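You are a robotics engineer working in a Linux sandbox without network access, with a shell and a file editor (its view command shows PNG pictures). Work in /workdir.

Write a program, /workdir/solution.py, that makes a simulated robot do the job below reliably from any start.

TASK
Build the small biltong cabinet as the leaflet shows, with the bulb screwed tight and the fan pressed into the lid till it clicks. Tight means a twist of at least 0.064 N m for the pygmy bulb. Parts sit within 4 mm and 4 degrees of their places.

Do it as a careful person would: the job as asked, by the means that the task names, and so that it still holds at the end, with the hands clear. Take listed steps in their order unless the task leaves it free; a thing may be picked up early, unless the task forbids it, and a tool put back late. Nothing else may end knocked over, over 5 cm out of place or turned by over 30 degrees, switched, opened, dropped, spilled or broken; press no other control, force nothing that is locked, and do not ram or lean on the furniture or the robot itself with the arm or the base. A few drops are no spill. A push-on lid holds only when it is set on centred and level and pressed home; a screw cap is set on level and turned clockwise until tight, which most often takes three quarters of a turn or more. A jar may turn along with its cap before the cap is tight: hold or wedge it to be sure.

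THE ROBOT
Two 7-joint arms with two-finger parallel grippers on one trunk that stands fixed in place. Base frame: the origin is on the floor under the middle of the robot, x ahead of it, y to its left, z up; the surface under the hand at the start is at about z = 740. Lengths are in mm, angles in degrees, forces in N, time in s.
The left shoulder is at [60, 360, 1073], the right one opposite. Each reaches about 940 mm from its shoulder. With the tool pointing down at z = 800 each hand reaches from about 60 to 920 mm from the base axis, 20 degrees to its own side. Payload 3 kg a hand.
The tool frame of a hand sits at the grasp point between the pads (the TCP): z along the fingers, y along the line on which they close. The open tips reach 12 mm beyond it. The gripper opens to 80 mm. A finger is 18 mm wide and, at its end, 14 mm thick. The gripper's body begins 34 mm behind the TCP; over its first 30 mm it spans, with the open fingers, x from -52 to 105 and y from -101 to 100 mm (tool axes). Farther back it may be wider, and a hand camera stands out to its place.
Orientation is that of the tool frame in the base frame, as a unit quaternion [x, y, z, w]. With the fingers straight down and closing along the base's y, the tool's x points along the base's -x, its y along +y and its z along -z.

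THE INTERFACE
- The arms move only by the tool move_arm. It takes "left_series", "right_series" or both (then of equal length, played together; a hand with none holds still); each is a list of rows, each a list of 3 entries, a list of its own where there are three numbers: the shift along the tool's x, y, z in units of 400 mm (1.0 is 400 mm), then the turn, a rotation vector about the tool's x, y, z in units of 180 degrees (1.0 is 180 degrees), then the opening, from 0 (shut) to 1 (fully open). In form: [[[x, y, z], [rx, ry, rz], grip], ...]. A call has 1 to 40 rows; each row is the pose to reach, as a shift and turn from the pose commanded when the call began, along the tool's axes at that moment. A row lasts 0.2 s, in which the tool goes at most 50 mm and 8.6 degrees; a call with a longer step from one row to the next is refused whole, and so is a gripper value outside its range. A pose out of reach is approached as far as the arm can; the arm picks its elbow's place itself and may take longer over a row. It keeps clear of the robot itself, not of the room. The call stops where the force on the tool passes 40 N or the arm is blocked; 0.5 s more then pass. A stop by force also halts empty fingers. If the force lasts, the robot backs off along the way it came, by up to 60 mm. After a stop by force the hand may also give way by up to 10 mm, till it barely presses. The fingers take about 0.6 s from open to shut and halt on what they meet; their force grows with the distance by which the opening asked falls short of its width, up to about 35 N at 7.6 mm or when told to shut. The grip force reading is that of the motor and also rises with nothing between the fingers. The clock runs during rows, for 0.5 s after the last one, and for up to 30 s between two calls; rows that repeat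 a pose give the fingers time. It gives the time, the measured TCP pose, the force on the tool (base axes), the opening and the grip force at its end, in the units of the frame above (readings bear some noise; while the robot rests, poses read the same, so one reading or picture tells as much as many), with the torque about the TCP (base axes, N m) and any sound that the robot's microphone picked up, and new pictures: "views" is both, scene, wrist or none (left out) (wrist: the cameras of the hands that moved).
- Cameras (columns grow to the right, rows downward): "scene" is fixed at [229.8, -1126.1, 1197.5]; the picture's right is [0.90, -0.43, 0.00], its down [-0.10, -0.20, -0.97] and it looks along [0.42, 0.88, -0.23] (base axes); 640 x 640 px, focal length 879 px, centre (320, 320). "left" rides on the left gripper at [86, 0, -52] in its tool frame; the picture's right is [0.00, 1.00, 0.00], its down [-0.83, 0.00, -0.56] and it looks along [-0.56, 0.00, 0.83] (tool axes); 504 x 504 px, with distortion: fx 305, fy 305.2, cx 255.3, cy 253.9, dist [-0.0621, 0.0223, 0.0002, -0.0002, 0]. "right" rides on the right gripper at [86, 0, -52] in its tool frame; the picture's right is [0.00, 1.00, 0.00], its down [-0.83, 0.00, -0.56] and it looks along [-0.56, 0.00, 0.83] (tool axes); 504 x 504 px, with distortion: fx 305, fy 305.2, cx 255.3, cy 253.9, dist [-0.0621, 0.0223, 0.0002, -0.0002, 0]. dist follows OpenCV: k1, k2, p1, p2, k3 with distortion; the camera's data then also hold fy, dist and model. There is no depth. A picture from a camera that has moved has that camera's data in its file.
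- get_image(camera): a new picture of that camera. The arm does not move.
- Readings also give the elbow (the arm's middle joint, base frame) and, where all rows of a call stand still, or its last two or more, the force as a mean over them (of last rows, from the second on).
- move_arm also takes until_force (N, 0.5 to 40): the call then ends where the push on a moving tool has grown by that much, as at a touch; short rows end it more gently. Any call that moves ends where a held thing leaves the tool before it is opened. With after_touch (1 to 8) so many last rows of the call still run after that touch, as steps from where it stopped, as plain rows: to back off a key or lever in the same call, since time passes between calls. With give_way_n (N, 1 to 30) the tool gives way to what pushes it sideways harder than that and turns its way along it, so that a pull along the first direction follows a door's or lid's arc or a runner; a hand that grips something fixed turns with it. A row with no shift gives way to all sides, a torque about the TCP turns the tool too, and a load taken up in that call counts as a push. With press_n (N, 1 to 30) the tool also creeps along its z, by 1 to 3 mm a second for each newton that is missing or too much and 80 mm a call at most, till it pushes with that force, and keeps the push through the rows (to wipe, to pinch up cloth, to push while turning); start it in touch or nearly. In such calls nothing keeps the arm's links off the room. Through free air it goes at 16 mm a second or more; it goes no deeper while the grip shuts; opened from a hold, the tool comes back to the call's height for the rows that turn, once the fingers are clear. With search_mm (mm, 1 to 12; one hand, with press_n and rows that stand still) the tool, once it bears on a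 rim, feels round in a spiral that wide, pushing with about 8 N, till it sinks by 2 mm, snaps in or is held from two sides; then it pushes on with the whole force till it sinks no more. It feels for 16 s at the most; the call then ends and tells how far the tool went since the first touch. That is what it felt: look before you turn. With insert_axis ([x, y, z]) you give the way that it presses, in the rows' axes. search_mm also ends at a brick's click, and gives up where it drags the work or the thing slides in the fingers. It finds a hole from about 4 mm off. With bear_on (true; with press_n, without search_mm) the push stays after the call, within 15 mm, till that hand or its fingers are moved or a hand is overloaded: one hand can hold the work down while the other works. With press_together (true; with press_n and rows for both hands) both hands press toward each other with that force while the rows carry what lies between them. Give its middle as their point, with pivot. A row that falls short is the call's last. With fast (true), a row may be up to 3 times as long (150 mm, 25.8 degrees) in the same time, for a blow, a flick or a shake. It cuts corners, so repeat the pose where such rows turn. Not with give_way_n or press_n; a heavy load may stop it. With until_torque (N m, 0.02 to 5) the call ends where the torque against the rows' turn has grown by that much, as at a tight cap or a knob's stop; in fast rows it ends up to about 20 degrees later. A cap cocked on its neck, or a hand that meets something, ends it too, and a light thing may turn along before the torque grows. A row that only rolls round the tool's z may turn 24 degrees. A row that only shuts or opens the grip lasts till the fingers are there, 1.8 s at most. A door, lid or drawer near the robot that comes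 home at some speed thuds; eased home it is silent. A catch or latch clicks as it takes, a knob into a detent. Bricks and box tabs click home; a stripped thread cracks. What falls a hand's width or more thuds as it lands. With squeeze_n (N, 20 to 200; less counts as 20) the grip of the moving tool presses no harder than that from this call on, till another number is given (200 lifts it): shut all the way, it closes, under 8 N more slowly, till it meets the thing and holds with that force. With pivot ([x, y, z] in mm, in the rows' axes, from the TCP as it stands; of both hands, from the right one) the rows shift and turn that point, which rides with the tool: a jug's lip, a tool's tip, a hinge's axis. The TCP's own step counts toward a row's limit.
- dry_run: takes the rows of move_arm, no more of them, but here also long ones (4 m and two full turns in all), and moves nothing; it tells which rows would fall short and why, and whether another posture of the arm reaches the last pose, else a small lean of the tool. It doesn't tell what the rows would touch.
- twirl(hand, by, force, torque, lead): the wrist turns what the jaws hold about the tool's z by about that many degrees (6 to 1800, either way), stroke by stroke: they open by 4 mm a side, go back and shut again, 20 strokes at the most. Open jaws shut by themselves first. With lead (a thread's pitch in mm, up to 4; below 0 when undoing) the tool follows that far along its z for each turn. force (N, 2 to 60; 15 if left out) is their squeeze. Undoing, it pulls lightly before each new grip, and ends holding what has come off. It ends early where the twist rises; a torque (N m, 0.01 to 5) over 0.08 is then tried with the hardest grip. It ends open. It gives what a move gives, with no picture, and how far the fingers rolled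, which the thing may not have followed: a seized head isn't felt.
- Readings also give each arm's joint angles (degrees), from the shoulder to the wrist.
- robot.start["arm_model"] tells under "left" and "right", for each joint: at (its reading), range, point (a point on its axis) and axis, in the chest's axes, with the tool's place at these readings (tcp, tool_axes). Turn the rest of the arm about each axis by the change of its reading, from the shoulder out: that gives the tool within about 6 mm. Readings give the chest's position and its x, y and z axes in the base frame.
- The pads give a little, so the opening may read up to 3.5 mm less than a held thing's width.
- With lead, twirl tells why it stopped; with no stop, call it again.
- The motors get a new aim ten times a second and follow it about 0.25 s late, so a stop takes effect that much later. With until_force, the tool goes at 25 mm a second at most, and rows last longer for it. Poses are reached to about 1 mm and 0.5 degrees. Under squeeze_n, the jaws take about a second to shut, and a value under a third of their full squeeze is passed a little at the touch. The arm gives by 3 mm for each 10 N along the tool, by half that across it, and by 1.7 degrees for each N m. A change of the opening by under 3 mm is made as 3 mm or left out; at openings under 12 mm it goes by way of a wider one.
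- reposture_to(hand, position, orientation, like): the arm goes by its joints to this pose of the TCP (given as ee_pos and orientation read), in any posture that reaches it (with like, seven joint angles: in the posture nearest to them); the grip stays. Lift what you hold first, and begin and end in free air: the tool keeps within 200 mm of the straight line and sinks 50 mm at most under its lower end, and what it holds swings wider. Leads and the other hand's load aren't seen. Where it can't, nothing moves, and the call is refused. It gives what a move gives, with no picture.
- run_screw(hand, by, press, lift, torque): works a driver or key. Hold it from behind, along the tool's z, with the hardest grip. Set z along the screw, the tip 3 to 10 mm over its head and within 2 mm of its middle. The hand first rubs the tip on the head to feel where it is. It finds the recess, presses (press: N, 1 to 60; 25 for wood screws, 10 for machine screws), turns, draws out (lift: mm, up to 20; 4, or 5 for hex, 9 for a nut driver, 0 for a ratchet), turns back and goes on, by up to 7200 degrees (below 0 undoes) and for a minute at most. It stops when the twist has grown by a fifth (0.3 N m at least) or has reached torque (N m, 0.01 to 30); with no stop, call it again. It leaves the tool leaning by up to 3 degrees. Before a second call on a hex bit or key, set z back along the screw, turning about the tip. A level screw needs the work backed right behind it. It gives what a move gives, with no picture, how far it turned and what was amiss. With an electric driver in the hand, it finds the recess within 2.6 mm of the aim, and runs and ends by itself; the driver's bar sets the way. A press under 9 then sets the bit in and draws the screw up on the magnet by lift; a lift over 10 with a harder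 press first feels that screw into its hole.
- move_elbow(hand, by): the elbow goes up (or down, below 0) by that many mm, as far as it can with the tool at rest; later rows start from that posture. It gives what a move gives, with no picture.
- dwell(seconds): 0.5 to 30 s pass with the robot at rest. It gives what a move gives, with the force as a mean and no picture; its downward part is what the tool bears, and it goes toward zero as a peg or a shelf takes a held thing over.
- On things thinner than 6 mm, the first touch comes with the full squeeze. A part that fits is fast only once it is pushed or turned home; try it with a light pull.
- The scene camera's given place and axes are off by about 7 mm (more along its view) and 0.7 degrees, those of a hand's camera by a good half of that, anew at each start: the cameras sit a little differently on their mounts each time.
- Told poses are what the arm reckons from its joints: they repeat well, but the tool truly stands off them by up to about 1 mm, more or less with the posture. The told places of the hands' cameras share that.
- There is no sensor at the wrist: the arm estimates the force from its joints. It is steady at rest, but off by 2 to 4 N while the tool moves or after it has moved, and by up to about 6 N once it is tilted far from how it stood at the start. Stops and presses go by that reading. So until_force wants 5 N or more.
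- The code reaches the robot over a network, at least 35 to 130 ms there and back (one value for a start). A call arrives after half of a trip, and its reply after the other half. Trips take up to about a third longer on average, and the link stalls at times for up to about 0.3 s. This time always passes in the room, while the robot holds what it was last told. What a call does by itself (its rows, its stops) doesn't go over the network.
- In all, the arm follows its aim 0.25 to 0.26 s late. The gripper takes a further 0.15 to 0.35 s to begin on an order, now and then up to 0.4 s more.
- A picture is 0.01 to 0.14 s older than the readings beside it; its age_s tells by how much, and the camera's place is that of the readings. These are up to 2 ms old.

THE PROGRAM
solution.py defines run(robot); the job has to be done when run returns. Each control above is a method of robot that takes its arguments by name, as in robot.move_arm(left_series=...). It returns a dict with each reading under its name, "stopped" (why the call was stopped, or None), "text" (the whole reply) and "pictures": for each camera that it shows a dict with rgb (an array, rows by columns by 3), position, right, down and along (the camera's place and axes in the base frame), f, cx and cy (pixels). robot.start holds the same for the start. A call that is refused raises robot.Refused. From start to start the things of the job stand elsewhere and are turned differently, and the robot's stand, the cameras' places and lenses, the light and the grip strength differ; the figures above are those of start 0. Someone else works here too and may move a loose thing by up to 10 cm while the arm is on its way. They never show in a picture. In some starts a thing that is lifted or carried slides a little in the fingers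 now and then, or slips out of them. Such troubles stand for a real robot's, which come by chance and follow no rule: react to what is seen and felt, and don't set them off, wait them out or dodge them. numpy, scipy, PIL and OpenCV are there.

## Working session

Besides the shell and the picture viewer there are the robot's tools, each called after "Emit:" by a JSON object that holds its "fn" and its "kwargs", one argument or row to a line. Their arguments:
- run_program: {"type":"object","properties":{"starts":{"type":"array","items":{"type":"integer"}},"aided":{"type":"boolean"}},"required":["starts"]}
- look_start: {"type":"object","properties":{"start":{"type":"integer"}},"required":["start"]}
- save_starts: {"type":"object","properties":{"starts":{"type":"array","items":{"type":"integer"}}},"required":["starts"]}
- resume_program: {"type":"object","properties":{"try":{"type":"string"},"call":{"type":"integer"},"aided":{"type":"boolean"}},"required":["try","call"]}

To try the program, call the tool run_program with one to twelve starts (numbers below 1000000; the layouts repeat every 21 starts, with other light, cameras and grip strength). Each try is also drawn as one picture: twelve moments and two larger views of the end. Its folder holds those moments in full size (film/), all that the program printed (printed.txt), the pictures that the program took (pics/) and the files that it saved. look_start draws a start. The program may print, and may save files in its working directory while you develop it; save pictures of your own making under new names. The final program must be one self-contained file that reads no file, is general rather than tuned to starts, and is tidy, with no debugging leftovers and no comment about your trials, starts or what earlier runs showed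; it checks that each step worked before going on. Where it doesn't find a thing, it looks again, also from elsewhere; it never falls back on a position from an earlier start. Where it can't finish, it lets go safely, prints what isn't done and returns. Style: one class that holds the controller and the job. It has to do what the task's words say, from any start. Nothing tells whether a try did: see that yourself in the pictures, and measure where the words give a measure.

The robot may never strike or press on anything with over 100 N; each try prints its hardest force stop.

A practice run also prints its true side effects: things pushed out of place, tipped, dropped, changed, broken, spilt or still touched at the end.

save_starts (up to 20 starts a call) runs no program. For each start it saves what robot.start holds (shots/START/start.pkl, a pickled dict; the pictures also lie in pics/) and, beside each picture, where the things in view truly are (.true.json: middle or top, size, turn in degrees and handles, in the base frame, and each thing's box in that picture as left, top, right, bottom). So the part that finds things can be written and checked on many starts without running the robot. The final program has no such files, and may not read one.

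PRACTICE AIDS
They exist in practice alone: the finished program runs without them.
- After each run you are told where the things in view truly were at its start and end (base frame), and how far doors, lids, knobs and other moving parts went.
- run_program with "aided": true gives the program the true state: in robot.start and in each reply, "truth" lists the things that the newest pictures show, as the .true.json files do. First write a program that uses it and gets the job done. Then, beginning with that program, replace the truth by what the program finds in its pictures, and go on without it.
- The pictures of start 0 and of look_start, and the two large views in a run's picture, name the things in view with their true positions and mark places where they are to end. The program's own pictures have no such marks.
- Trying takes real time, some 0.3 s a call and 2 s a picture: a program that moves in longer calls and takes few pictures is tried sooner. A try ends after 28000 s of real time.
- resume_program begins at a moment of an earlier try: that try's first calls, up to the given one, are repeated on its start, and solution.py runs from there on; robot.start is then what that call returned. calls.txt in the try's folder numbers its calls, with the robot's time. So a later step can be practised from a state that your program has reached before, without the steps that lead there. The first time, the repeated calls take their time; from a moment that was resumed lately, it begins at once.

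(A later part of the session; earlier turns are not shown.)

```bash
cd /workdir; cat src/3_vision.py src/4_motion.py
```

```text
    # ------------------------------------------------------------------ seeing

    def camera_pose(self, picture):
        axes = np.array([picture["right"], picture["down"], picture["along"]]).T
        return self.frame(picture["position"], self.turn_of(axes))

    def look(self, hand):
        """A new picture. Its camera's place also tells the tool's pose, more finely than the readings."""
        picture = self.robot.get_image(camera=hand)["pictures"][hand]
        camera = self.camera_pose(picture)
        self.mounts[hand].append(inv(self.tool[hand]) @ camera)
        mount = np.mean(self.mounts[hand], axis=0)
        self.tool[hand] = camera @ inv(self.frame(mount[:3, 3], self.turn_of(mount)))
        rgb = picture["rgb"].astype(np.float32)
        view = SimpleNamespace(hand=hand, camera=camera, tool=self.tool[hand], rgb=rgb, size=np.array(rgb.shape[1::-1]),
                               focal=np.array([picture["f"], picture.get("fy", picture["f"])]),
                               centre=np.array([picture["cx"], picture["cy"]]),
                               dist=picture.get("dist", np.zeros(5)), gripper=[], tint=None, mask=1)
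        logs = np.log(cv2.GaussianBlur(rgb, (0, 0), 1.0) + 4)
        view.chroma = logs[..., :2] - logs[..., 1:]
        if hand not in self.grey:
            self.attune(view)
        view.chroma -= self.grey[hand]
        view.gripper = self.own_boxes(hand)
        return view

    def attune(self, view):
        """Learn a camera's colour cast from the table, and its rough place on its mount from the hand's own pads."""
        spots = np.mgrid[slice(*WORKSPACE[0], 10), slice(*WORKSPACE[1], 10)].reshape(2, -1).T
        pixels = self.project(view, np.c_[spots, np.full(len(spots), TABLE)])
        columns, rows = pixels[self.in_picture(view, pixels)].astype(int).T
        self.grey[view.hand] = np.median(view.chroma[rows, columns], axis=0)
        pads = SimpleNamespace(tipped_shape=self.pad_borders(view.hand), tint=(0, 0, 0.7), symmetry=0, top=0)
        pose, quality = self.fit([view], pads, view.tool, (18, 18, 18, 0, 0, 0))
        if quality > 0.55:
            self.mount_error[view.hand] = self.frame(view.camera[:3, :3].T @ (view.tool - pose)[:3, 3])

    def own_boxes(self, hand):
        """The parts of the gripper that stand in its camera's way."""
        inner = self.width[hand] / 2 - 0.5
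        boxes = [self.box((-60, -110, -120), (36, 110, -33))]
        for side in (-1, 1):
            boxes.append(self.box((-11, side * inner, -12), (11, side * (inner + 18), 13)))
            boxes.append(self.box((-14, side * (inner + 3), -34), (14, side * (inner + 34), -6)))
        return [self.tool[hand] @ box for box in boxes]

    def project(self, view, points):
        seen = self.apply(inv(view.camera @ self.mount_error[view.hand]), points)
        x, y = (seen[..., k] / np.maximum(seen[..., 2], 1.0) for k in (0, 1))
        k1, k2, p1, p2, k3 = view.dist
        r2 = np.minimum(x * x + y * y, 3)
        gain = 1 + r2 * (k1 + r2 * (k2 + r2 * k3))
        bent = (x * gain + 2 * p1 * x * y + p2 * (r2 + 2 * x * x), y * gain + p1 * (r2 + 2 * y * y) + 2 * p2 * x * y)
        return np.stack(bent, -1) * view.focal + view.centre

    @staticmethod
    def in_picture(view, pixels):
        inside = (pixels > 5) & (pixels < view.size - 6)
        return inside[..., 0] & inside[..., 1]

    def outline(self, view, shape, hidden):
        """The samples that show as edges: their points, their inward normals in the picture, their share."""
        eye = (view.camera @ self.mount_error[view.hand])[:3, 3]
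        sight = self.unit(eye - shape[:, 0])
        facing = (sight * shape[:, 1]).sum(1)
        is_round = ~shape[:, 2].any(1)
        beside_grazing_face = np.abs((sight * shape[:, 2]).sum(1) + 0.025) < 0.025
        shows = np.where(is_round, np.abs(facing) < 0.044, (facing > 0.1) & ~beside_grazing_face)
        points, normal, inward = shape[shows].transpose(1, 0, 2)
        is_round = is_round[shows, None]
        tangent = np.cross(normal, np.where(is_round, sight[shows], inward))
        pixels, along, into = self.project(view, [points, points + tangent, points + np.where(is_round, -normal, inward)])
        across = self.unit(along - pixels)[:, ::-1] * (-1, 1)
        across *= np.where((across * (into - pixels)).sum(1) < 0, -1, 1)[:, None]
        free = self.in_picture(view, pixels)
        for box in hidden:
            to_box = inv(box)
            start, ray = self.apply(to_box, eye)[:, None], to_box[:3, :3] @ (points - eye).T + 1e-9
            walls = (-1 - start) / ray, (1 - start) / ray
            free &= np.minimum(*walls).max(0) > np.maximum(*walls).min(0, initial=0.97)
        return points[free], across[free], free.sum() / max(len(free), 1)

    def edge_maps(self, view, part):
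        """For each direction, how surely a pixel lies on an edge that has the part's tint on that side."""
        smooth = cv2.GaussianBlur(view.rgb, (0, 0), 0.9)
        level = smooth.mean(2, keepdims=True) + 25
        gx, gy = (cv2.Sobel(smooth, cv2.CV_32F, a, 1 - a, scale=1 / 8) / level for a in (1, 0))
        xx, yy, xy = ((a * b).sum(2) for a, b in ((gx, gx), (gy, gy), (gx, gy)))
        offset = (view.chroma - np.float32(part.tint[:2])) / part.tint[2]
        tinted = np.exp(-(offset * offset).sum(2) ** 2)
        maps = []
        for angle in np.arange(EDGE_DIRECTIONS) * 2 * np.pi / EDGE_DIRECTIONS:
            c, s = np.float32(np.cos(angle)), np.float32(np.sin(angle))
            across = np.abs(c * c * xx + 2 * c * s * xy + s * s * yy)
            edge = np.maximum(np.sqrt(across) - 1.5 * np.sqrt(np.abs(xx + yy - across)), 0) ** 2
            beside = np.roll(tinted, (-round(2.4 * s), -round(2.4 * c)), (0, 1))
            maps.append(255 * edge / (edge + 0.03 ** 2) * beside)
        return np.rint(maps).astype(np.uint8)

    def unexplained(self, view):
        """A mask that blots out the edges of the known things and their racks."""
        mask = np.ones(view.size[::-1], np.uint8)
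        edges = np.array([np.linspace(a, b, 6) for a, b in combinations(CORNERS, 2) if (a != b).sum() == 1])
        for thing, pose in self.things() + self.racks:
            cv2.polylines(mask, np.int32(self.project(view, self.apply(pose @ thing.box, edges))), False, 0, 7)
        return mask

    def layers(self, view, part, slack):
        """Edge maps that forgive a miss of about so many pixels."""
        if view.tint != part.tint:
            view.tint, view.maps = part.tint, {0: self.edge_maps(view, part) * view.mask}
        if slack not in view.maps:
            disc = cv2.getStructuringElement(cv2.MORPH_ELLIPSE, (2 * slack - 1,) * 2)
            view.maps[slack] = np.array([cv2.GaussianBlur(cv2.dilate(layer, disc), (0, 0), slack * 0.5)
                                         for layer in view.maps[0]])
        return view.maps[slack]

    def scores(self, view, maps, points, across, moves):
        """How well an outline lies on the edge maps after each of the given moves."""
        pick = np.linspace(0, len(points) - 1, min(len(points), 120)).astype(int)
        layers = np.rint(np.arctan2(across[pick, 1], across[pick, 0]) * EDGE_DIRECTIONS / (2 * np.pi)).astype(int)
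        pixels = self.project(view, (moves[:, :3] @ np.c_[points[pick], np.ones(len(pick))].T).transpose(0, 2, 1))
        columns, rows = np.rint(pixels.clip(0, view.size - 1)).astype(int).transpose(2, 0, 1)
        return (maps[layers % EDGE_DIRECTIONS, rows, columns] * self.in_picture(view, pixels)).mean(1) / 255

    def find_edges(self, view, points, across, reach):
        """The strongest change of colour within so many pixels across each sample."""
        steps = np.arange(-reach - 1.5, reach + 1.6, 0.5)
        pixels = self.project(view, points)
        beside = np.array([-1, 0, 1.0])[:, None, None, None] * (across[:, ::-1] * (-1, 1))[:, None]
        spots = pixels[:, None] + steps[:, None] * across[:, None] + beside
        colour = np.stack([map_coordinates(view.rgb[..., k], [spots[..., 1], spots[..., 0]], order=1, mode="nearest")
                           for k in range(3)], -1).mean(0)
        change = norm(colour[:, 4:] + colour[:, 3:-1] - colour[:, 1:-3] - colour[:, :-4], axis=-1) / 2
        best = change[:, 1:-1].argmax(1) + 1
        before, peak, after = (change[np.arange(len(best)), best + k] for k in (-1, 0, 1))
        shift = steps[best + 2] + 0.25 * (before - after) / np.minimum(before - 2 * peak + after, -1e-6)
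        weight = (peak >= np.maximum(before, after)) * peak ** 2 / (peak ** 2 + 12 ** 2)
        return pixels + (shift * (weight > 0))[:, None] * across, weight

    def refine(self, sights, pivot, spread, reaches, start):
        """Robust least squares on edges. A sight is (view, shape, boxes that hide it, whether it may move).

        Six unknowns move the shapes about the pivot and six more the camera on its mount;
        spread tells how far each may plausibly go."""
        prior = np.diag(4 / np.maximum(spread, 1e-3) ** 2)
        x = np.array(start, float)

        def posed(values):
            move = pivot @ self.frame(values[:3], values[3:6]) @ inv(pivot)
            mount = self.frame(values[6:9], values[9:])
            return [(SimpleNamespace(**{**vars(view), "camera": view.camera @ mount}), move if moves else np.eye(4))
                    for view, _, _, moves in sights]

        def misses(values):
            return np.concatenate([((self.project(view, self.apply(move, points)) - edges) * across).sum(1)
                                   for (view, move), (points, across, edges, _) in zip(posed(values), matches)])

        for reach in reaches:
            matches = []
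            for (view, move), (_, shape, hidden, _) in zip(posed(x), sights):
                points, across, _ = self.outline(view, self.moved(move, shape), hidden)
                matches.append((self.apply(inv(move), points), across, *self.find_edges(view, points, across, reach)))
            miss, strength = misses(x), np.concatenate([match[3] for match in matches])
            slopes = np.stack([(misses(x + step) - miss) / 0.01 for step in np.eye(12) * 0.01], 1)
            change = np.zeros(12)
            for scale in np.geomspace(reach, max(0.4, reach / 8), 6):
                weight = 4 * strength / (1 + ((miss + slopes @ change) / scale) ** 2) ** 2
                change = -np.linalg.solve(slopes.T @ (slopes * weight[:, None]) + prior,
                                          slopes.T @ (weight * miss) + prior @ x)
            x += change
        return x

    def things(self):
        """All parts whose poses are known, but for the one in the hand."""
        return self.loose + [(part, self.cabinet @ place) for part, place in self.built]

    def screens(self, view, part, pose):
        """The boxes that may hide some of a part: the gripper, the other parts, the racks."""
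        others = self.things()
        if self.load and self.load.part is not part:
            others.append((self.load.part, self.load_pose()))
        boxes = [at @ other.box for other, at in others if norm(self.centre(other, at) - self.centre(part, pose)) > 15]
        if not self.is_upright(pose):
            boxes += [at @ rack.box for rack, at in self.racks]
        elif part.top > 100:
            boxes.append(self.box((0, -1000, 0), (2000, 1000, TABLE + 45)))
        return view.gripper + boxes

    def outlines(self, views, part, pose):
        """The part's outline in those of the pictures that show some of it."""
        shape = self.shape_at(part, pose)
        outlines = [(view, *self.outline(view, shape, self.screens(view, part, pose))) for view in views]
        return [outline for outline in outlines if len(outline[1]) >= 12]

    def support(self, outlines, part, slack, moves):
        """How well the pictures bear out an outline after each of the moves (0 to 1)."""
        total = sum(share * self.scores(view, self.layers(view, part, slack), points, across, moves)
                    for view, points, across, share in outlines)
        return total / sum(share for *_, share in outlines) if outlines else np.zeros(len(moves))

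    def quality(self, views, part, pose):
        return self.support(self.outlines(views, part, pose), part, 1, np.eye(4)[None])[0]

    def fit(self, views, part, pose, spread, pivot=None, slack=3):
        """The part's pose near a guess, and how well the pictures bear it out.

        spread is how far the guess may be off: shifts along and turns about the pivot's axes."""
        pivot = pose if pivot is None else pivot
        spread, outlines = np.array(spread, float), self.outlines(views, part, pose)
        spread[5] *= part.symmetry > 0 or abs(pivot[:3, 2] @ pose[:3, 2]) < 0.9
        if not outlines:
            return pose, 0.0
        tries = self.random.uniform(-1, 1, (1500, 6)) * self.random.uniform(0.3, 1.3, (1500, 1)).clip(0, 1)
        for forgiven, steps in ((slack, (0.2, 0.12)), (slack // 3, (0.1, 0.05, 0.03))):
            for step in steps:
                moves = pivot @ self.frame(tries[:, :3] * spread[:3], tries[:, 3:] * spread[3:]) @ inv(pivot)
                merit = self.support(outlines, part, forgiven, moves) - 0.01 * (tries * tries).sum(1)
                best = tries[np.argsort(-merit)[:25]]
                tries = np.r_[best, np.repeat(best, 20, 0) + self.random.normal(0, step, (500, 6))].clip(-1, 1)
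        sights = [(view, self.shape_at(part, pose), self.screens(view, part, pose), True) for view, *_ in outlines]
        x = self.refine(sights, pivot, np.r_[spread, np.zeros(6)], (2, 1.5, 1), np.r_[best[0] * spread, np.zeros(6)])
        pose = pivot @ self.frame(x[:3], x[3:6]) @ inv(pivot) @ pose
        return pose, self.quality(views, part, pose)

    def fit_resting(self, view, part, pose, shift, turn):
        """A fit of a part whose height is known from what it rests on. The shift may be a pair: along it and across."""
        pivot = self.frame((*self.centre(part, pose)[:2], pose[2, 3]), (0, 0, self.yaw_of(pose)))
        found, quality = self.fit([view], part, pose, (*np.broadcast_to(shift, 2), 2, 0, 0, turn), pivot)
        return self.raised(found, pose[2, 3] - found[2, 3]), quality

    def prominence(self, view, part, pose):
        """One if the picture has the part's top and most of its outline in plain sight, else less."""
        share = self.outline(view, self.shape_at(part, pose), self.screens(view, part, pose))[2]
        return min(1, share / 0.5) * self.in_picture(view, self.project(view, self.apply(pose, (0, 0, part.top))))

    def guesses(self, view, part, rest, count, slack=3):
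        """Where in the workspace the picture may show the part, resting in the given way: the best few poses."""
        layers = self.layers(view, part, slack)
        size = norm(rest[:2, :3] @ part.box[:3, :3])
        step = slack * (4 / 3 if size > 50 else 1)
        shifts = np.mgrid[-48:48:step, -48:48:step, :1].reshape(3, -1).T
        moves = self.frame(shifts, np.zeros_like(shifts))
< truncated lines 244-267 >
...ount=1):
        """Where the picture shows the part standing at a height: (pose, quality)s, the best first."""
        fits = [self.fit_resting(view, part, pose, 8, 300 / norm(part.size[:2]))
                for pose in self.guesses(view, part, self.frame((0, 0, height)), 3 * count + 1)]
        return sorted([(pose, quality * self.prominence(view, part, pose)) for pose, quality in fits], key=lambda hit: -hit[1])

    def search_fallen(self, views, part, floor):
        """Where the pictures together show a part that may lie or lean anyhow, near a height: (pose, quality)s."""
        depths, guesses = self.frame(np.outer(np.arange(-70, 36, 5), (0, 0, 1)), np.zeros((22, 3))), []
        for tilt, view in product((0, 35, 65, 90), views):
            rest = self.frame(turn=(0, tilt, 0) if part.name == "rod" else (tilt, 0, 0))
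            bulk = self.apply(rest, part.bulk)
            rest = self.frame((*-bulk.mean(0)[:2], floor + 10 - bulk[:, 2].min())) @ rest
            for guess in self.guesses(view, part, rest, 12, 6):
                sight = self.camera_towards(view, self.centre(part, guess))
                nearer = (self.frame(-lift * sight[:3, 2]) @ guess for lift in (0, 20, 40))
                for pose in islice((pose for pose in nearer if self.is_vacant(part, pose, touching=True)), 1):
                    sight, outlines = self.camera_towards(view, self.centre(part, pose)), self.outlines(views, part, pose)
                    merit = self.support(outlines, part, 9, sight @ depths @ inv(sight)).max()
                    guesses.append((merit * self.coverage(outlines), pose, sight))
        tried, hits = [], []
        for _, pose, sight in sorted(guesses, key=lambda guess: -guess[0]):
            if len(hits) < 24 and sum(norm(other - sight[:3, 3]) < 50 for other in tried) < 6:
                tried.append(sight[:3, 3])
                hits.append(self.fit_free(views, part, self.fit(views, part, pose, (12, 12, 70, 25, 25, 8), sight, 9)[0]))
        return hits

    @staticmethod
    def coverage(outlines):
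        """One if at least two pictures show a part well, else less."""
        return min(1, sorted([0, 0] + [share for *_, share in outlines])[-2] / 0.5)

    def camera_towards(self, view, point):
        """A frame at the point whose z runs along the camera's line of sight to it."""
        turn = Rotation.align_vectors([point - view.camera[:3, 3]], [(0, 0, 1)])[0]
        return self.frame(point, turn.as_rotvec(degrees=True))

    def fit_free(self, views, part, pose):
        """A fit in all six ways."""
        pivot = pose @ self.frame(part.box[:3, 3])
        pose, quality = self.fit(views, part, pose, np.r_[6, 6, 6, np.minimum(25, 400 / part.radii)], pivot)
        return pose, quality * self.coverage(self.outlines(views, part, pose))
    # ------------------------------------------------------------------ moving

    def read(self, reply):
        for hand in SHOULDER:
            turn = Rotation.from_quat(reply[hand + "_orientation"]).as_rotvec(degrees=True)
            self.tool[hand] = self.frame(reply[hand + "_ee_pos"], turn)
            self.width[hand], self.joints[hand] = reply[hand + "_gripper_width"], reply[hand + "_joint angles"]
        self.sounds += str(reply.get("heard", ""))
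        return reply

    def call(self, control, **arguments):
        """One call to the robot. A load that has left the fingers ends the step."""
        try:
            reply = self.read(getattr(self.robot, control)(**arguments))
        except self.robot.Refused as refusal:
            raise RuntimeError(f"a move was refused: {refusal}") from refusal
        load = self.load
        if load and ("left the tool" in str(reply["stopped"]) or self.width[load.hand] < 0.6 * load.part.jaws[0]):
            self.lost[load.part.name], self.load = self.load_pose(), None
            self.set_jaws(load.hand, load.part.jaws[1])
            raise RuntimeError(f"the {load.part.name} slipped out of the fingers")
        return reply

    def attitude(self, heading, pitch=0, roll=0):
        """Fingers down with the camera looking along the heading, then leant about the tool's y and x."""
        return (self.frame(turn=(0, 0, heading)) @ FINGERS_DOWN
                @ self.frame(turn=(0, -pitch, 0)) @ self.frame(turn=(roll, 0, 0)))

    @staticmethod
    def bearing(hand, pose):
        x, y, _ = pose[:3, 3] - SHOULDER[hand]
        return np.degrees(np.arctan2(y, x))

    def lean_of(self, pose):
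        """The turn about the base's x and y that takes fingers pointing down to those of a tool pose."""
        return self.unit(np.array([pose[1, 2], -pose[0, 2]])) * np.degrees(np.arccos(min(1, -pose[2, 2])))

    def split(self, hand, pose):
        """A tool pose as position, lean and heading; the heading is counted from the middle of the wrist's range."""
        lean, middle = self.lean_of(pose), self.bearing(hand, pose) + ROLL_MIDDLE[hand]
        heading = middle + self.wrapped(self.yaw_of(self.frame(turn=(*-lean, 0)) @ pose @ FINGERS_DOWN) - middle)
        return np.r_[pose[:3, 3], lean, heading]

    def path(self, hand, goal, step, eased=False):
        """Poses from here to the goal, turning the way round that the wrist allows."""
        start = self.split(hand, self.tool[hand])
        change = self.split(hand, goal) - start
        count = int(max(norm(change[:3]) / step, (norm(change[3:5]) + abs(change[5])) / 8)) + 1
        strides = np.r_[1 / 3, 2 / 3, np.ones(max(count - 2, 0)), 2 / 3, 1 / 3] if eased else np.ones(count)
        states = start + np.outer(np.cumsum(strides) / strides.sum(), change)
        return [self.frame(state[:3], (*state[3:5], 0)) @ self.attitude(state[5]) for state in states]

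    def rows(self, hand, poses):
        return {hand + "_series": [[(shift[:3, 3] / 400).tolist(), (self.turn_of(shift) / 180).tolist(), self.opening[hand] / 80]
                                   for shift in inv(self.tool[hand]) @ np.array(poses)]}

    def play(self, hand, poses, **options):
        return self.call("move_arm", **self.rows(hand, poses), **options)

    def move(self, hand, goal, step, **options):
        """Go straight to the goal, in as many calls as it takes. Tells whether the arm was stopped."""
        for _ in range(8):
            poses = self.path(hand, goal, step, eased=not options)
            turning = norm(self.split(hand, goal)[3:] - self.split(hand, self.tool[hand])[3:]) > 140
            batch = poses[:18 if turning else 40]
            stopped = bool(self.play(hand, batch, **options)["stopped"])
            if stopped or len(batch) == len(poses):
                break
        return stopped

    def go(self, hand, goal, step=PACE):
        """A move through free air, seen through to its end. A load is carried gently."""
        step = min(step, CARRYING_PACE) if self.holds(hand) else step
        for _ in range(3):
            miss = inv(self.tool[hand]) @ goal
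            if norm(miss[:3, 3]) < 2.5 and norm(self.turn_of(miss)) < 1.2:
                return
            if self.move(hand, goal, step):
                raise RuntimeError("the hand met something on its way")
        if norm(self.tool[hand][:3, 3] - goal[:3, 3]) > 10:
            raise RuntimeError("the hand doesn't get there")

    def set_jaws(self, hand, opening, **options):
        self.opening[hand] = opening
        self.play(hand, [self.tool[hand]] * 3, **options)

    def overreach(self, hand, pose):
        """How far a tool pose lies beyond the arm's reach; below zero within it."""
        wrist = self.apply(pose, (0, 0, -207)) - SHOULDER[hand]
        along = wrist @ pose[:3, 2]
        return np.hypot(along, norm(wrist - along * pose[:3, 2]) - 88) - REACH

    def wrist(self, hand, pose):
        """The wrist's frame at a tool pose: level, with x pointing away from the shoulder."""
        flange = pose @ self.frame((0, 0, -207))
        outward, lean = self.frame(turn=(0, 0, self.bearing(hand, flange))), self.frame(turn=(*self.lean_of(pose), 0))
        return self.frame(flange[:3, 3] - 88 * (lean @ outward)[:3, 0]) @ outward

    def backbend(self, hand, pose):
        """How far the hand is bent outwards from the line of the forearm, which it can be by little."""
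        wrist = self.wrist(hand, pose)
        back, _, up = self.apply(inv(wrist), SHOULDER[hand])
        span, pointing = np.hypot(back, up), wrist[:3, :3].T @ pose[:3, 2]
        elbow = np.arccos(np.clip((FOREARM ** 2 + span ** 2 - UPPER_ARM ** 2) / (2 * FOREARM * span), -1, 1))
        return np.degrees(np.arctan2(up, -back) + elbow + np.arcsin(pointing[0])) - 78

    def in_reach(self, hand, pose):
        """The pose, drawn towards the shoulder as far as the arm needs."""
        inward = self.frame(2 * self.unit((SHOULDER[hand] - pose[:3, 3]) * (1, 1, 0)))
        for _ in range(200):
            if self.overreach(hand, pose) > 0:
                pose = inward @ pose
        return pose

    def strain(self, hand, pose, heading):
        """How awkward a tool pose is for the arm, given the best heading; infinite if it is out of range."""
        state, beyond = self.split(hand, pose), self.overreach(hand, pose)
        roll = state[5] - self.bearing(hand, pose)
        if beyond > 4 or abs(roll - ROLL_MIDDLE[hand]) > 150:
            return np.inf
        cramp = np.clip(self.backbend(hand, pose), 0, 30)
        return 0.1 * abs(self.wrapped(roll - heading)) + 0.5 * norm(state[3:5]) + max(0, beyond + 14) + cramp

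    def body_boxes(self, hand, pose):
        """The room that the gripper's body, its camera, the wrist and the forearm take, in the frame of the tool."""
        forearm = self.wrist(hand, pose) @ self.frame(turn=(0, 15, 0)) @ self.box((-200, -160, -60), (55, 85, 60))
        return [self.box((-52, -101, -280), (45, 101, -34)), self.box((45, -45, -280), (105, 45, -34)),
                self.box((-65, -65, -280), (65, 65, -100)), inv(pose) @ forearm]

    def finger_box(self, opening):
        return self.box((-10, -opening / 2 - 15, -34), (10, opening / 2 + 15, 12))

    def obstacles(self, things):
        """Points that fill these things and line the table's edge."""
        edge = np.linspace((TABLE_EDGE, WORKSPACE[1][0], TABLE), (TABLE_EDGE, WORKSPACE[1][1], TABLE), 100)
        return np.concatenate([edge] + [self.apply(pose, thing.bulk) for thing, pose in things])

    def clearance(self, pose, boxes, points):
        """The least distance from boxes that ride with the tool to the points and to the table."""
        table, gaps = self.box((TABLE_EDGE, -2000, 0), (2000, 2000, TABLE)), []
        for box in pose @ np.array(boxes):
            corners = self.apply(box, CORNERS)
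            near = ((points > corners.min(0) - 40) & (points < corners.max(0) + 40)).all(1)
            gaps += [self.outside(table, corners).min(), self.outside(box, points[near]).min(initial=40)]
        return min(gaps)

    def room(self, hand, pose, points, *boxes):
        """The clearance of a hand's body at a pose, and of further boxes that ride with it."""
        return self.clearance(pose, self.body_boxes(hand, pose) + list(boxes), points)

    def cross(self, hand, goal, floor):
        """Go to over the goal in level stretches, no higher over the floor than the things on the way demand."""
        tip, sag = (self.load.held @ self.load.part.box, 12) if self.holds(hand) else (self.finger_box(80), 0)
        points = self.obstacles(self.things() + self.racks)
        poses = [self.raised(pose, -pose[2, 3]) for pose in [self.tool[hand], *self.path(hand, goal, 20)]]
        needs = np.full(len(poses), float(floor))
        for k, pose in enumerate(poses):
            while self.room(hand, self.raised(pose, needs[k] - sag), points, tip) < 20:
                needs[k] += 12
        needs = np.minimum(np.maximum.accumulate(needs), np.maximum.accumulate(needs[::-1])[::-1])
        levels = np.maximum(needs[:-1], needs[1:])
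        for level, stretch in groupby(range(len(levels)), levels.__getitem__):
            stretch = list(stretch)
            for pose in (poses[stretch[0]], poses[stretch[-1] + 1]):
                self.go(hand, self.in_reach(hand, self.raised(pose, level)))

    def holds(self, hand):
        return bool(self.load) and self.load.hand == hand

    def unwind(self, hand):
        """Rise, and take the first posture again if the arm has wound its upper joints against each other."""
        if np.abs(self.joints[hand][0:3:2]).max() > WOUND and not self.holds(hand):
            state = self.split(hand, self.tool[hand])
            self.move(hand, self.in_reach(hand, self.frame((*state[:2], PARKED[hand][2] + 30)) @ self.attitude(state[5])), 30)
            self.call("reposture_to", hand=hand, position=list(PARKED[hand]), like=list(self.first_posture[hand]),
                      orientation=Rotation.from_matrix(FINGERS_DOWN[:3, :3]).as_quat().tolist())

    def fly(self, hand, goal):
        """Carry a load low, and an empty hand high. A steep lean is taken up and given up aloft, on the spot."""
        if norm(self.lean_of(self.tool[hand])) < 55:
            self.unwind(hand)
        states = np.array([self.split(hand, pose) for pose in (self.tool[hand], goal)])
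        floor = states[:, 2].min() if self.holds(hand) else max(TRAVEL_HEIGHT, *states[:, 2])
        for x, y, _, *lean, heading in states:
            if norm(lean) > 55 and norm((states[1] - states[0])[3:5]) > 30:
                floor = TRAVEL_HEIGHT
                self.cross(hand, self.frame((x, y, floor)) @ self.attitude(heading), floor)
        self.cross(hand, goal, floor)
        self.go(hand, self.in_reach(hand, goal))

    def park(self, hand):
        if norm(self.tool[hand][:3, 3] - PARKED[hand]) > 20:
            self.fly(hand, self.frame(PARKED[hand]) @ self.attitude(0))

    def travel(self, hand, goal):
        self.park("left" if hand == "right" else "right")
        self.fly(hand, goal)

    def aimed(self, hand, target, distance, attitude):
        """The tool pose from which the camera looks at the target."""
        return self.in_reach(hand, self.frame(target - self.apply(attitude @ self.mounts[hand][0], (0, 0, distance))) @ attitude)

    def view_from(self, hand, target, distance, turn):
        """A picture of the target from one side, and from further off where the hand has no room."""
        attitude = self.attitude(self.bearing(hand, self.frame(target)) + turn)
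        points = self.obstacles(self.things())
        while self.room(hand, self.aimed(hand, target, distance, attitude), points, self.finger_box(80)) < 30:
            distance += 15
        self.travel(hand, self.aimed(hand, target, distance, attitude))
        return self.look(hand)

    def can_follow(self, hand, poses):
        """Whether the arm, as it reckons itself, gets through these poses from where it is."""
        return "every row is in reach" in self.robot.dry_run(**self.rows(hand, poses))["text"]
```

```bash
cd /workdir; sed -n 1,400p src/5_job.py
```

```text
    # ------------------------------------------------------------------ finding the parts

    def missing(self, part):
        """How many of a kind are neither built in nor known to lie somewhere."""
        needed = sum(name == part.name for name, _, _ in STEPS) or 1
        return needed - sum(other is part for other, _ in self.loose + self.built)

    def scan(self, views, parts):
        """Note the missing parts that the pictures show where nothing else is known to be, the surest first."""
        hits = [(quality - part.sure, view, part, pose) for view in views for part in parts if self.missing(part)
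                for pose, quality in self.search(view, part, TABLE + part.rest, self.missing(part))]
        for margin, view, part, pose in sorted(hits, key=lambda hit: -hit[0]):
            if margin > -0.15 and self.missing(part) and self.is_vacant(part, pose):
                pose, quality = self.fit_resting(view, part, pose, 12, 2)
                if quality * self.prominence(view, part, pose) > part.sure and self.is_vacant(part, pose):
                    self.loose.append((part, pose))

    def is_vacant(self, part, pose, touching=False):
        """Whether a part at a pose keeps clear of all known things, or at least does no more than touch them."""
        shrink, margin, share = (0.4, -1, 0.3) if touching else (0, 6, 0.1)
        bulk = self.apply(pose, part.bulk + shrink * (part.box[:3, 3] - part.bulk))
        inside = [self.outside(at @ other.box, bulk) < max(margin, 7 - min(other.size[:2]))
                  for other, at in self.things()]
        return np.mean(inside + [bulk[:, 2] < TABLE - 10], axis=1).max() < share

    def sweep(self, stations):
        views = []
        for hand, position, heading, pitch in stations:
            self.travel(hand, self.frame(position) @ self.attitude(heading, pitch))
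            views.append(self.look(hand))
        return views

    def survey(self):
        """Sweep over the table, from other sides each time, till no part is missing."""
        parts = [self.parts[name] for name in HANDLING]
        for stations in SWEEPS:
            if any(self.missing(part) for part in parts):
                self.scan(self.sweep(stations), parts)
        self.racks = [(part.rack, pose) for part, pose in self.loose if part.rack]

    def views_round(self, target, distance):
        hand = "left" if target[1] > 60 else "right"
        self.opening[hand] = 80
        return [self.view_from(hand, target, distance, turn) for turn in (-70, 0, 70)]

    def lookouts(self, part):
        """Pictures in which to search for a stray part, and the height at which: about where it was last, on top of the
        cabinet, and all over the table."""
        last = self.lost.get(part.name)
        places = [] if last is None else [((*self.centre(part, last)[:2], TABLE + 30), TABLE)]
        if not self.missing_in_cabinet("post"):
            top = self.apply(self.cabinet, (0, 0, self.parts["frame"].top))
            above = last is not None and self.outside(self.cabinet @ self.box((-80, -105, 150), (80, 105, 500)), last[:3, 3]) < 0
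            places.insert(0 if above else 1, (top, top[2]))
        for target, floor in places:
            yield self.views_round(target, 340 if floor == TABLE else 260), floor
        for stations in SWEEPS:
            yield self.sweep(stations), TABLE

    def recover(self, part):
        """Find a part that has gone astray, however it lies. A doubtful find counts only once there is no clear one."""
        clear = min(part.sure + 0.06, 0.58)
        finds = [(clear - 0.03, None)]
        for guess in self.sightings(part):
            finds.append(self.confirm(part, guess))
            if finds[-1][0] > clear:
                break
        pose = max(finds, key=lambda find: find[0])[1]
        if pose is None:
            raise LookupError(f"no {part.name} is to be seen")
        self.loose.append((part, self.settled(part, pose)))
        self.lost.pop(part.name, None)

    def sightings(self, part):
        """Poses at which a stray part may be, the likeliest few from each lookout."""
        last, tried = self.lost.get(part.name), []
        for views, floor in self.lookouts(part):
            for view in views:
                view.mask = self.unexplained(view)
            standing = [pose for view in views for pose, _ in self.search(view, part, floor + part.rest)[:1]]
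            hits = [self.fit_free(views, part, pose) for pose in standing + [last] * (last is not None)]
            hits = sorted(hits + self.search_fallen(views, part, floor), key=lambda hit: -hit[1])
            for guess in islice((pose for pose, quality in hits if quality > 0.25 and self.is_new_find(part, pose, tried)), 3):
                tried.append(guess)
                yield guess

    def is_new_find(self, part, pose, tried):
        middle = self.centre(part, pose)
        return (middle[0] < WORKSPACE[0][1] + 20 and self.is_vacant(part, pose, touching=True)
                and all(norm(middle - self.centre(part, other)) > 8 for other in tried))

    def confirm(self, part, guess):
        """Look closely at what may be the part, or the part another way round: how well it is borne out, and its pose."""
        views = self.views_round(self.centre(part, guess), 160 + part.radii.max())
        turns = [(0, 0, 0)] * 2 + [(0, 180, 0)] * 2 + {"clear panel": [(0, 90, 0)] * 2, "post": [(0, 0, 45)]}.get(part.name, [])
        fits = [self.fit_free(views, part, guess @ self.turned(part, turn)) for turn in turns]
        pose, quality = max(fits, key=lambda fit: fit[1] + 0.02 * fit[0][2, 2])
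        return quality * self.is_vacant(part, pose, touching=True), pose

    def settled(self, part, pose):
        """A measured pose, made level and set on the table where it is nearly so."""
        if part.name == "shield" and 0.9 < pose[2, 2] < 0.98:  # only on its roof does it stand so aslant
            pose = pose @ self.turned(part, (180, 0, 0))
        poses = [pose @ end for end in part.ends]
        if part.name == "rod" or not part.symmetry:
            poses = [pose @ self.frame(turn=np.eye(3)[0 if part.symmetry else 2] * turn) for turn in range(360)]
        pose = max(poses, key=lambda pose: pose[2, 2] + pose[2, 1] * (not part.symmetry))
        axis = np.abs(pose[2, :3]).argmax()
        tilt = np.degrees(np.cross(np.eye(3)[axis] * np.sign(pose[2, axis]), pose[2, :3]))
        if norm(tilt) < 4:
            pose = pose @ self.turned(part, -tilt)
        gap = self.apply(pose, part.bulk)[:, 2].min() - TABLE
        return self.raised(pose, -gap * (gap < 3.5))

    def landmark(self):
        """What shows best of the cabinet as far as it is built, and its place in it."""
        places = {part.name: place for part, place in self.built}
        if "lid" in places:
            return self.parts["lid"], places["lid"]
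        return self.parts["base" if self.missing_in_cabinet("post") else "frame"], np.eye(4)

    def missing_in_cabinet(self, name):
        return sum(step[0] == name for step in STEPS) - sum(part.name == name for part, _ in self.built)

    def see_cabinet(self, view):
        """Measure anew where the cabinet stands. Tells whether the picture shows it about where it was."""
        part, place = self.landmark()
        pose, quality = self.fit_resting(view, part, self.cabinet @ place, 7, 3)
        if quality > 0.8 * part.sure:
            self.cabinet = pose @ inv(place)
        return quality > 0.8 * part.sure

    def find_cabinet(self, hand):
        """Look at the cabinet from above, from several sides if need be, and search for it if it was moved."""
        part, place = self.landmark()
        for turn in (0, 50, -50):
            view = self.view_from(hand, self.apply(self.cabinet @ place, (0, 0, part.top)), 250, turn)
            if self.see_cabinet(view):
                return
            built, self.built = self.built, []
            hits = self.search(view, part, (self.cabinet @ place)[2, 3])
            self.built = built
            for pose, quality in hits[:1]:
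                if quality > part.sure:
                    self.cabinet = self.nearest_turn(part, pose, self.cabinet @ place) @ inv(place)
                    return
        raise RuntimeError("the cabinet is not to be seen")

    def nearest_turn(self, part, pose, wanted):
        """Of the poses that look the same, the one that is turned most like the wanted one."""
        turn = self.yaw_of(inv(pose) @ wanted)
        return pose @ self.frame(turn=(0, 0, turn - self.wrapped(turn, part.symmetry or 1e-3)))

    def calibrate(self, hand):
        """Find how a camera truly sits on its mount, from views of the base and of the hand's own pads."""
        base, views = self.parts["base"], []
        self.opening[hand] = 80
        self.find_cabinet(hand)
        for distance, heading, pitch, roll in CALIBRATION_VIEWS:
            attitude = self.attitude(self.bearing(hand, self.cabinet) + heading, pitch, roll)
            pose = self.aimed(hand, self.apply(self.cabinet, (0, 0, base.top)), distance, attitude)
            if self.room(hand, pose, self.obstacles(self.things())) > 30:
                self.go(hand, pose)
                views.append(self.look(hand))
        spread = np.array([10, 10, 2, 0, 0, 3, 8, 8, 8, 1.5, 1.5, 1.5])
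        shape = self.moved(self.cabinet, base.shape)
        sights = [(view, shape, self.screens(view, base, self.cabinet), True) for view in views]
        x = self.refine(sights, self.cabinet, spread, (8, 5, 3, 2), np.zeros(12))
        sights += [(view, self.moved(view.tool, self.pad_borders(hand)), [], False) for view in views[:4]]
        x = self.refine(sights, self.cabinet, spread, (6, 4, 3, 2, 1.5), x)
        pose, rough = self.cabinet @ self.frame(x[:3], x[3:6]), self.mount_error[hand]
        self.mount_error[hand] = rough @ self.frame(x[6:9], x[9:])
        if min(self.quality([view], base, pose) for view in views) < PLAUSIBLE:
            self.mount_error[hand] = rough
            raise RuntimeError("the pictures of the base disagree")
        self.cabinet = pose

    # ------------------------------------------------------------------ picking up and letting go

    def grips(self, part, stray):
        """How a part may be gripped: the spot, the hand as it comes and once the part has yielded, the jaws, a cost."""
        (offset, height, _), (axis, most), (width, opening, _) = part.grip, part.lean, part.jaws
        for lean in np.linspace(-most, most, 2 * (most // 3) + 1):
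            pitch, roll = lean * axis, lean * (1 - axis)
            yield (-offset, 0, height), self.attitude(0, pitch, roll), self.attitude(0, pitch), opening, 2 * abs(roll), False
        twists = np.unique(np.outer((-1, 0, 1), part.yielding), axis=0)
        for spot, pitch, twist, skew in product(part.spare_spots * stray, range(-150, 151, 10), twists, (0, -SKEW, SKEW)):
            coming = self.frame(turn=twist) @ self.attitude(0, pitch) @ self.frame(turn=(0, 0, skew))
            cost = 0.6 * abs(pitch + 10) + 0.2 * norm(np.subtract(spot, part.spare_spots[0])) + norm(twist) + abs(skew)
            opening = min(80, width + 9 + 0.25 * norm(twist) + 0.55 * abs(skew))
            yield spot, coming, self.attitude(0, pitch), opening, 20 + cost, True

    def grasps(self, part, pose):
        """The ways to take a part that are within an arm's range, each with its cost."""
        rounds = [self.frame(turn=(0, 0, heading)) for heading in range(0, 360, part.grip[2])]
        for spot, coming, shut, opening, cost, spare in self.grips(part, not self.is_laid_out(part, pose)):
            fingers = self.apply(self.finger_box(opening), CORNERS)
            for end, pivot in product(part.ends, rounds @ self.frame(spot)):
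                tool = pose @ end @ pivot @ coming
                if tool[2, 2] > (-0.4 if spare else 0.1):
                    continue
                depth = TABLE + 0.5 - self.apply(tool, fingers)[:, 2].min()
                back = max(4 * spare, depth / -tool[2, 2] if tool[2, 2] < -0.4 else 0)
                if back > 9.5:
                    continue
                back = self.frame((0, 0, -back))
                for hand in SHOULDER:
                    foreign = 8 * part.hands.index(hand) if hand in part.hands else 15 if spare else 150
                    strain = self.strain(hand, tool @ back, part.heading)
                    if strain < np.inf:
                        yield SimpleNamespace(part=part, hand=hand, tool=end @ pivot @ coming @ back, opening=opening,
                                              held=inv(pivot @ shut @ back), pivot=inv(shut @ back), spare=spare,
                                              cost=cost + foreign + strain)

    def choose_grasp(self, part, pose):
        """The easiest way to take a part that keeps clear of the other things; None if there is none."""
        others, racks, own = (self.obstacles(things) for things in (self.things(), self.racks, [(part, pose)]))
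        best = SimpleNamespace(cost=1e3)
        for way in sorted(self.grasps(part, pose), key=lambda way: way.cost):
            tool, fingers = pose @ way.tool, self.finger_box(way.opening)
            if way.cost > best.cost:
                break
            gap = self.outside(tool @ fingers, others).min() + 1
            for points, allowance in ((own, 4), (others, -3)):
                gap = min(gap, self.room(way.hand, tool, points) + allowance) if gap > 0 else gap
            if gap > 0:
                way.cost += 2 * max(0, 15 - gap) + 60 * (gap < 4) + 8 * max(0, -self.room(way.hand, tool, racks, fingers))
                if way.cost < best.cost and (self.is_laid_out(part, pose) or self.gets_to(way.hand, tool)):
                    best = way
        return best if best.cost < 1e3 else None

    def gets_to(self, hand, tool):
        """Whether the arm can come down from aloft to a leaning tool pose."""
        state = self.split(hand, tool)
        if norm(state[3:5]) < 25:
            return True
        aloft = self.in_reach(hand, self.frame((*state[:2], TRAVEL_HEIGHT)) @ self.attitude(state[5]))
        return self.can_follow(hand, self.path(hand, aloft, 100)[::-4][::-1] + [tool @ self.frame((0, 0, -45)), tool])

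    def standoff(self, part):
        """How far from its grasp the hand stands to see a part whole."""
        return max(part.top - part.grip[1], 0) + 55 + 0.5 * norm(part.size[:2])

    def next_loose(self, part):
        """The pose of the loose part of a kind to take next: a stray one first, and else the nearest."""
        if part.name in self.lost or not any(other is part for other, _ in self.loose):
            self.recover(part)
        ranks = {k: (self.is_laid_out(part, pose), norm(pose[:3, 3] - SHOULDER[part.hands[0]]))
                 for k, (other, pose) in enumerate(self.loose) if other is part}
        return self.loose.pop(min(ranks, key=ranks.get))[1]

    def is_laid_out(self, part, pose):
        return self.is_upright(pose) and abs(pose[2, 3] - TABLE - part.rest) < 4

    def see_loose(self, view, part, pose):
        """A closer measurement of a loose part. From afar, a post's turn can hardly be told; nor edge on, a panel's end."""
        turns = (0, 12, -12, 24, -24, 36, -36) if part.name == "post" else [0]
        shift = (2.5 if "panel" in part.name else 15, 15)
        fits = [self.fit_resting(view, part, pose @ self.frame(turn=(0, 0, turn)), shift, 7) for turn in turns]
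        return max(fits, key=lambda fit: fit[1])

    def fetch(self, part):
        """Get a part into a hand the way it is fitted, standing it up or drawing it out first if it has fallen."""
        missed = np.zeros(3)
        for _ in range(14):
            pose = self.lost[part.name] = self.next_loose(part)
            way, middle = self.choose_grasp(part, pose), self.centre(part, pose)
            wedged = norm(middle - missed) < 5 and not self.is_laid_out(part, pose)
            if (wedged or not way) and self.slide_out(part, pose):
                missed = np.zeros(3)
            elif not way:
                raise LookupError(f"the {part.name} can't be reached")
            elif not self.pick(way, pose):
                missed = middle
            elif way.spare:
                self.free_hands()
            else:
                return
        raise LookupError(f"the {part.name} can't be taken")

    def pick(self, way, pose):
        """Pick up a part, looking before the hand goes down and again before it shuts. Tells whether it is held."""
        hand, part, stands = way.hand, way.part, self.is_upright(pose)
        (width, _, squeeze), self.opening[hand] = part.jaws, way.opening
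        back = way.tool @ self.frame((0, 0, -self.standoff(part) if stands else -45))
        self.travel(hand, pose @ back)
        if stands:
            view, expected = self.look(hand), pose
            pose, quality = self.see_loose(view, part, expected)
            if quality < 0.7 * part.sure:
                return self.look_again(view, part)
            if norm(self.turn_of(inv(expected) @ pose)) > 8:
                self.loose.append((part, pose))
                del self.lost[part.name]
                return False
            self.go(hand, self.in_reach(hand, pose @ back))
        if self.close_in(way, pose):
            self.set_jaws(hand, 0, squeeze_n=squeeze)
            if abs(self.width[hand] - width) < 3:
                self.load, way.true_grip, way.origin = way, way.held, pose if stands and not way.spare else None
                del self.lost[part.name]
                self.go(hand, self.raised(self.tool[hand], 40), 15)
                return True
            self.set_jaws(hand, way.opening)
        self.go(hand, self.in_reach(hand, pose @ back), 20)
        return False

    def look_again(self, view, part):
        """A part that is not where it was may stand elsewhere in the same picture."""
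        known = len(self.loose)
        self.scan([view] * (part.rest == 0), [part])
        if len(self.loose) > known:
            del self.lost[part.name]
        return False

    def way_out(self, part, pose):
        """The level shift that brings a part furthest into the open and within reach; lengthwise if it could roll."""
        bulk, boxes = self.apply(pose, part.bulk), [at @ thing.box for thing, at in self.things() + self.racks]
        axis = pose[:2, 0 if part.name == "rod" else 2]
        rolls = (part.name == "rod" or not part.symmetry) and norm(axis) > 0.5
        merits = [(-np.inf, np.zeros(3))]
        for angle in np.arctan2(*axis[::-1]) + np.radians((-8, 0, 8, 172, 180, 188) if rolls else range(0, 360, 30)):
            shifts = np.outer(range(0, 91, 10), (np.cos(angle), np.sin(angle), 0))
            gaps = [min(bulk[:, 0].min() + shift[0] - TABLE_EDGE, *(self.outside(box, bulk + shift).min() for box in boxes))
                    for shift in shifts]
            for shift, gap in takewhile(lambda step: step[1] > min(gaps[0], 0) - 3, zip(shifts[1:], gaps[1:])):
                above = self.frame(bulk.mean(0) + shift) @ FINGERS_DOWN
                beyond = min(self.overreach(hand, above) for hand in SHOULDER)
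                merits.append((min(gap, 35) - max(0, beyond + 15) - 0.05 * norm(shift), shift))
        return max(merits, key=lambda merit: merit[0])[1]

    def drag_plan(self, part, pose):
        """The moves by which to draw a part out, and the spots where the fingertips may press on it, the best first.

        A shield that stands slides if it is drawn by the far side of its roof, and else tips over towards the hand.
        A panel goes to the clearing, and once it lies flat there, on to the table's edge."""
        middle = self.centre(part, pose)
        if "panel" not in part.name or abs(pose[2, 1]) < 0.5:
            way = self.way_out(part, pose)
            if part.name == "shield" and self.is_upright(pose):
                return [self.frame(0.75 * way)], middle + np.outer((-12, -6, 0, 8, 15, 22), self.unit(way))
            return [self.frame(way)], middle + np.outer((0, -0.6, 0.6), pose[:3, :3] @ max(part.box[:3, :3], key=norm))
        way = np.r_[CLEARING - middle[:2], 0]
        if middle[2] > TABLE + 5 or norm(way) > 95:
            spots = self.apply(pose, list(product((0, -30, 30), [0], (84, 50, 118, 20, 148))))
            return [self.frame(way * min(1, 160 / norm(way)))], spots
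        turn = self.wrapped(OVERHANG[1] - np.degrees(np.arctan2(pose[1, 2], pose[0, 2])), 360 / len(part.ends))
        stops = (CLEARING, 0), (CLEARING, turn), (OVERHANG[0], turn)
        return [self.frame((*place, middle[2]), (0, 0, turn)) @ self.frame(-middle) for place, turn in stops], [middle]

    def presses(self, part, spot):
        """Tool poses that put fingertips on a spot, with the jaws' opening. One finger of the open hand reaches furthest."""
        for heading in range(0, 360, 10):
            for pitch in (0, -20, 20, 40):
                yield self.frame(spot) @ self.attitude(heading, pitch) @ self.frame((0, 0, -12)), 44 * ("panel" in part.name)
            for roll in (-38, -30, 30, 38) if part.name == "shield" and spot[2] > TABLE + 65 else ():
                yield self.frame(spot) @ self.attitude(heading, 0, roll) @ self.frame((0, np.copysign(40, roll), -12)), 80

    def slide_out(self, part, pose):
        """Draw a part that can't be gripped along under the fingertips. Tells whether the hand has room for that."""
        moves, spots = self.drag_plan(part, pose)
        bulk, options = self.apply(pose, part.bulk), []
        for spot, hand in product(spots, SHOULDER):
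            top = bulk[norm((bulk - spot)[:, :2], axis=1) < 10, 2].max(initial=spot[2])
            for tool, opening in self.presses(part, (*spot[:2], top)):
                tools = [tool] + [move @ tool for move in moves]
                aslant = abs(tool[:3, 1] @ pose[:3, 1]) * ("panel" in part.name)
                aside = norm(spot - spots[0]) * (10 if self.is_upright(pose) else 0.3)
                cost = sum(self.strain(hand, tool, 0) for tool in tools) + aside + 150 * aslant
                if cost < np.inf:
                    options.append((cost, hand, tools, opening))
        points = self.obstacles(self.things())
        for _, hand, tools, opening in sorted(options, key=lambda option: option[0]):
            if min(self.room(hand, tool, points) for tool in tools) > 8:
                self.opening[hand] = opening
                self.drag(hand, part, pose, tools)
                return True
        return False

    def drag(self, hand, part, pose, tools):
        """Press on a part at the first tool pose, or hook into it, and draw it along level through the others."""
        self.travel(hand, self.raised(tools[0], 25))
        touched = self.move(hand, self.raised(tools[0], -25), 2, until_force=6)
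        push = dict(press_n=10 if "panel" in part.name else 6) if touched else dict(until_force=8)
        start, flat = self.tool[hand], self.centre(part, pose)[2] < TABLE + 5
        for tool in tools[1:]:
            if self.move(hand, self.raised(tool, self.tool[hand][2, 3] - tool[2, 3]), 10 if flat else 2.5, **push):
                break
        if touched:
            self.lost[part.name] = self.tool[hand] @ inv(start) @ pose
        self.go(hand, self.raised(self.tool[hand], 40), 15)

    def close_in(self, way, pose):
        """Bring the open fingers round a part. Tells whether they got there and it still stands between them."""
        hand, part, grasp = way.hand, way.part, pose @ way.tool
        self.move(hand, grasp @ self.frame((0, 0, -max(part.top - part.grip[1], 0) - 22)), 5, until_force=8)
        self.move(hand, grasp, 4, until_force=8)
        if norm(self.tool[hand][:3, 3] - grasp[:3, 3]) > 4:
            return False
        return part.rest > 0 or self.fit_resting(self.look(hand), part, pose, 4, 2)[1] > PLAUSIBLE
```

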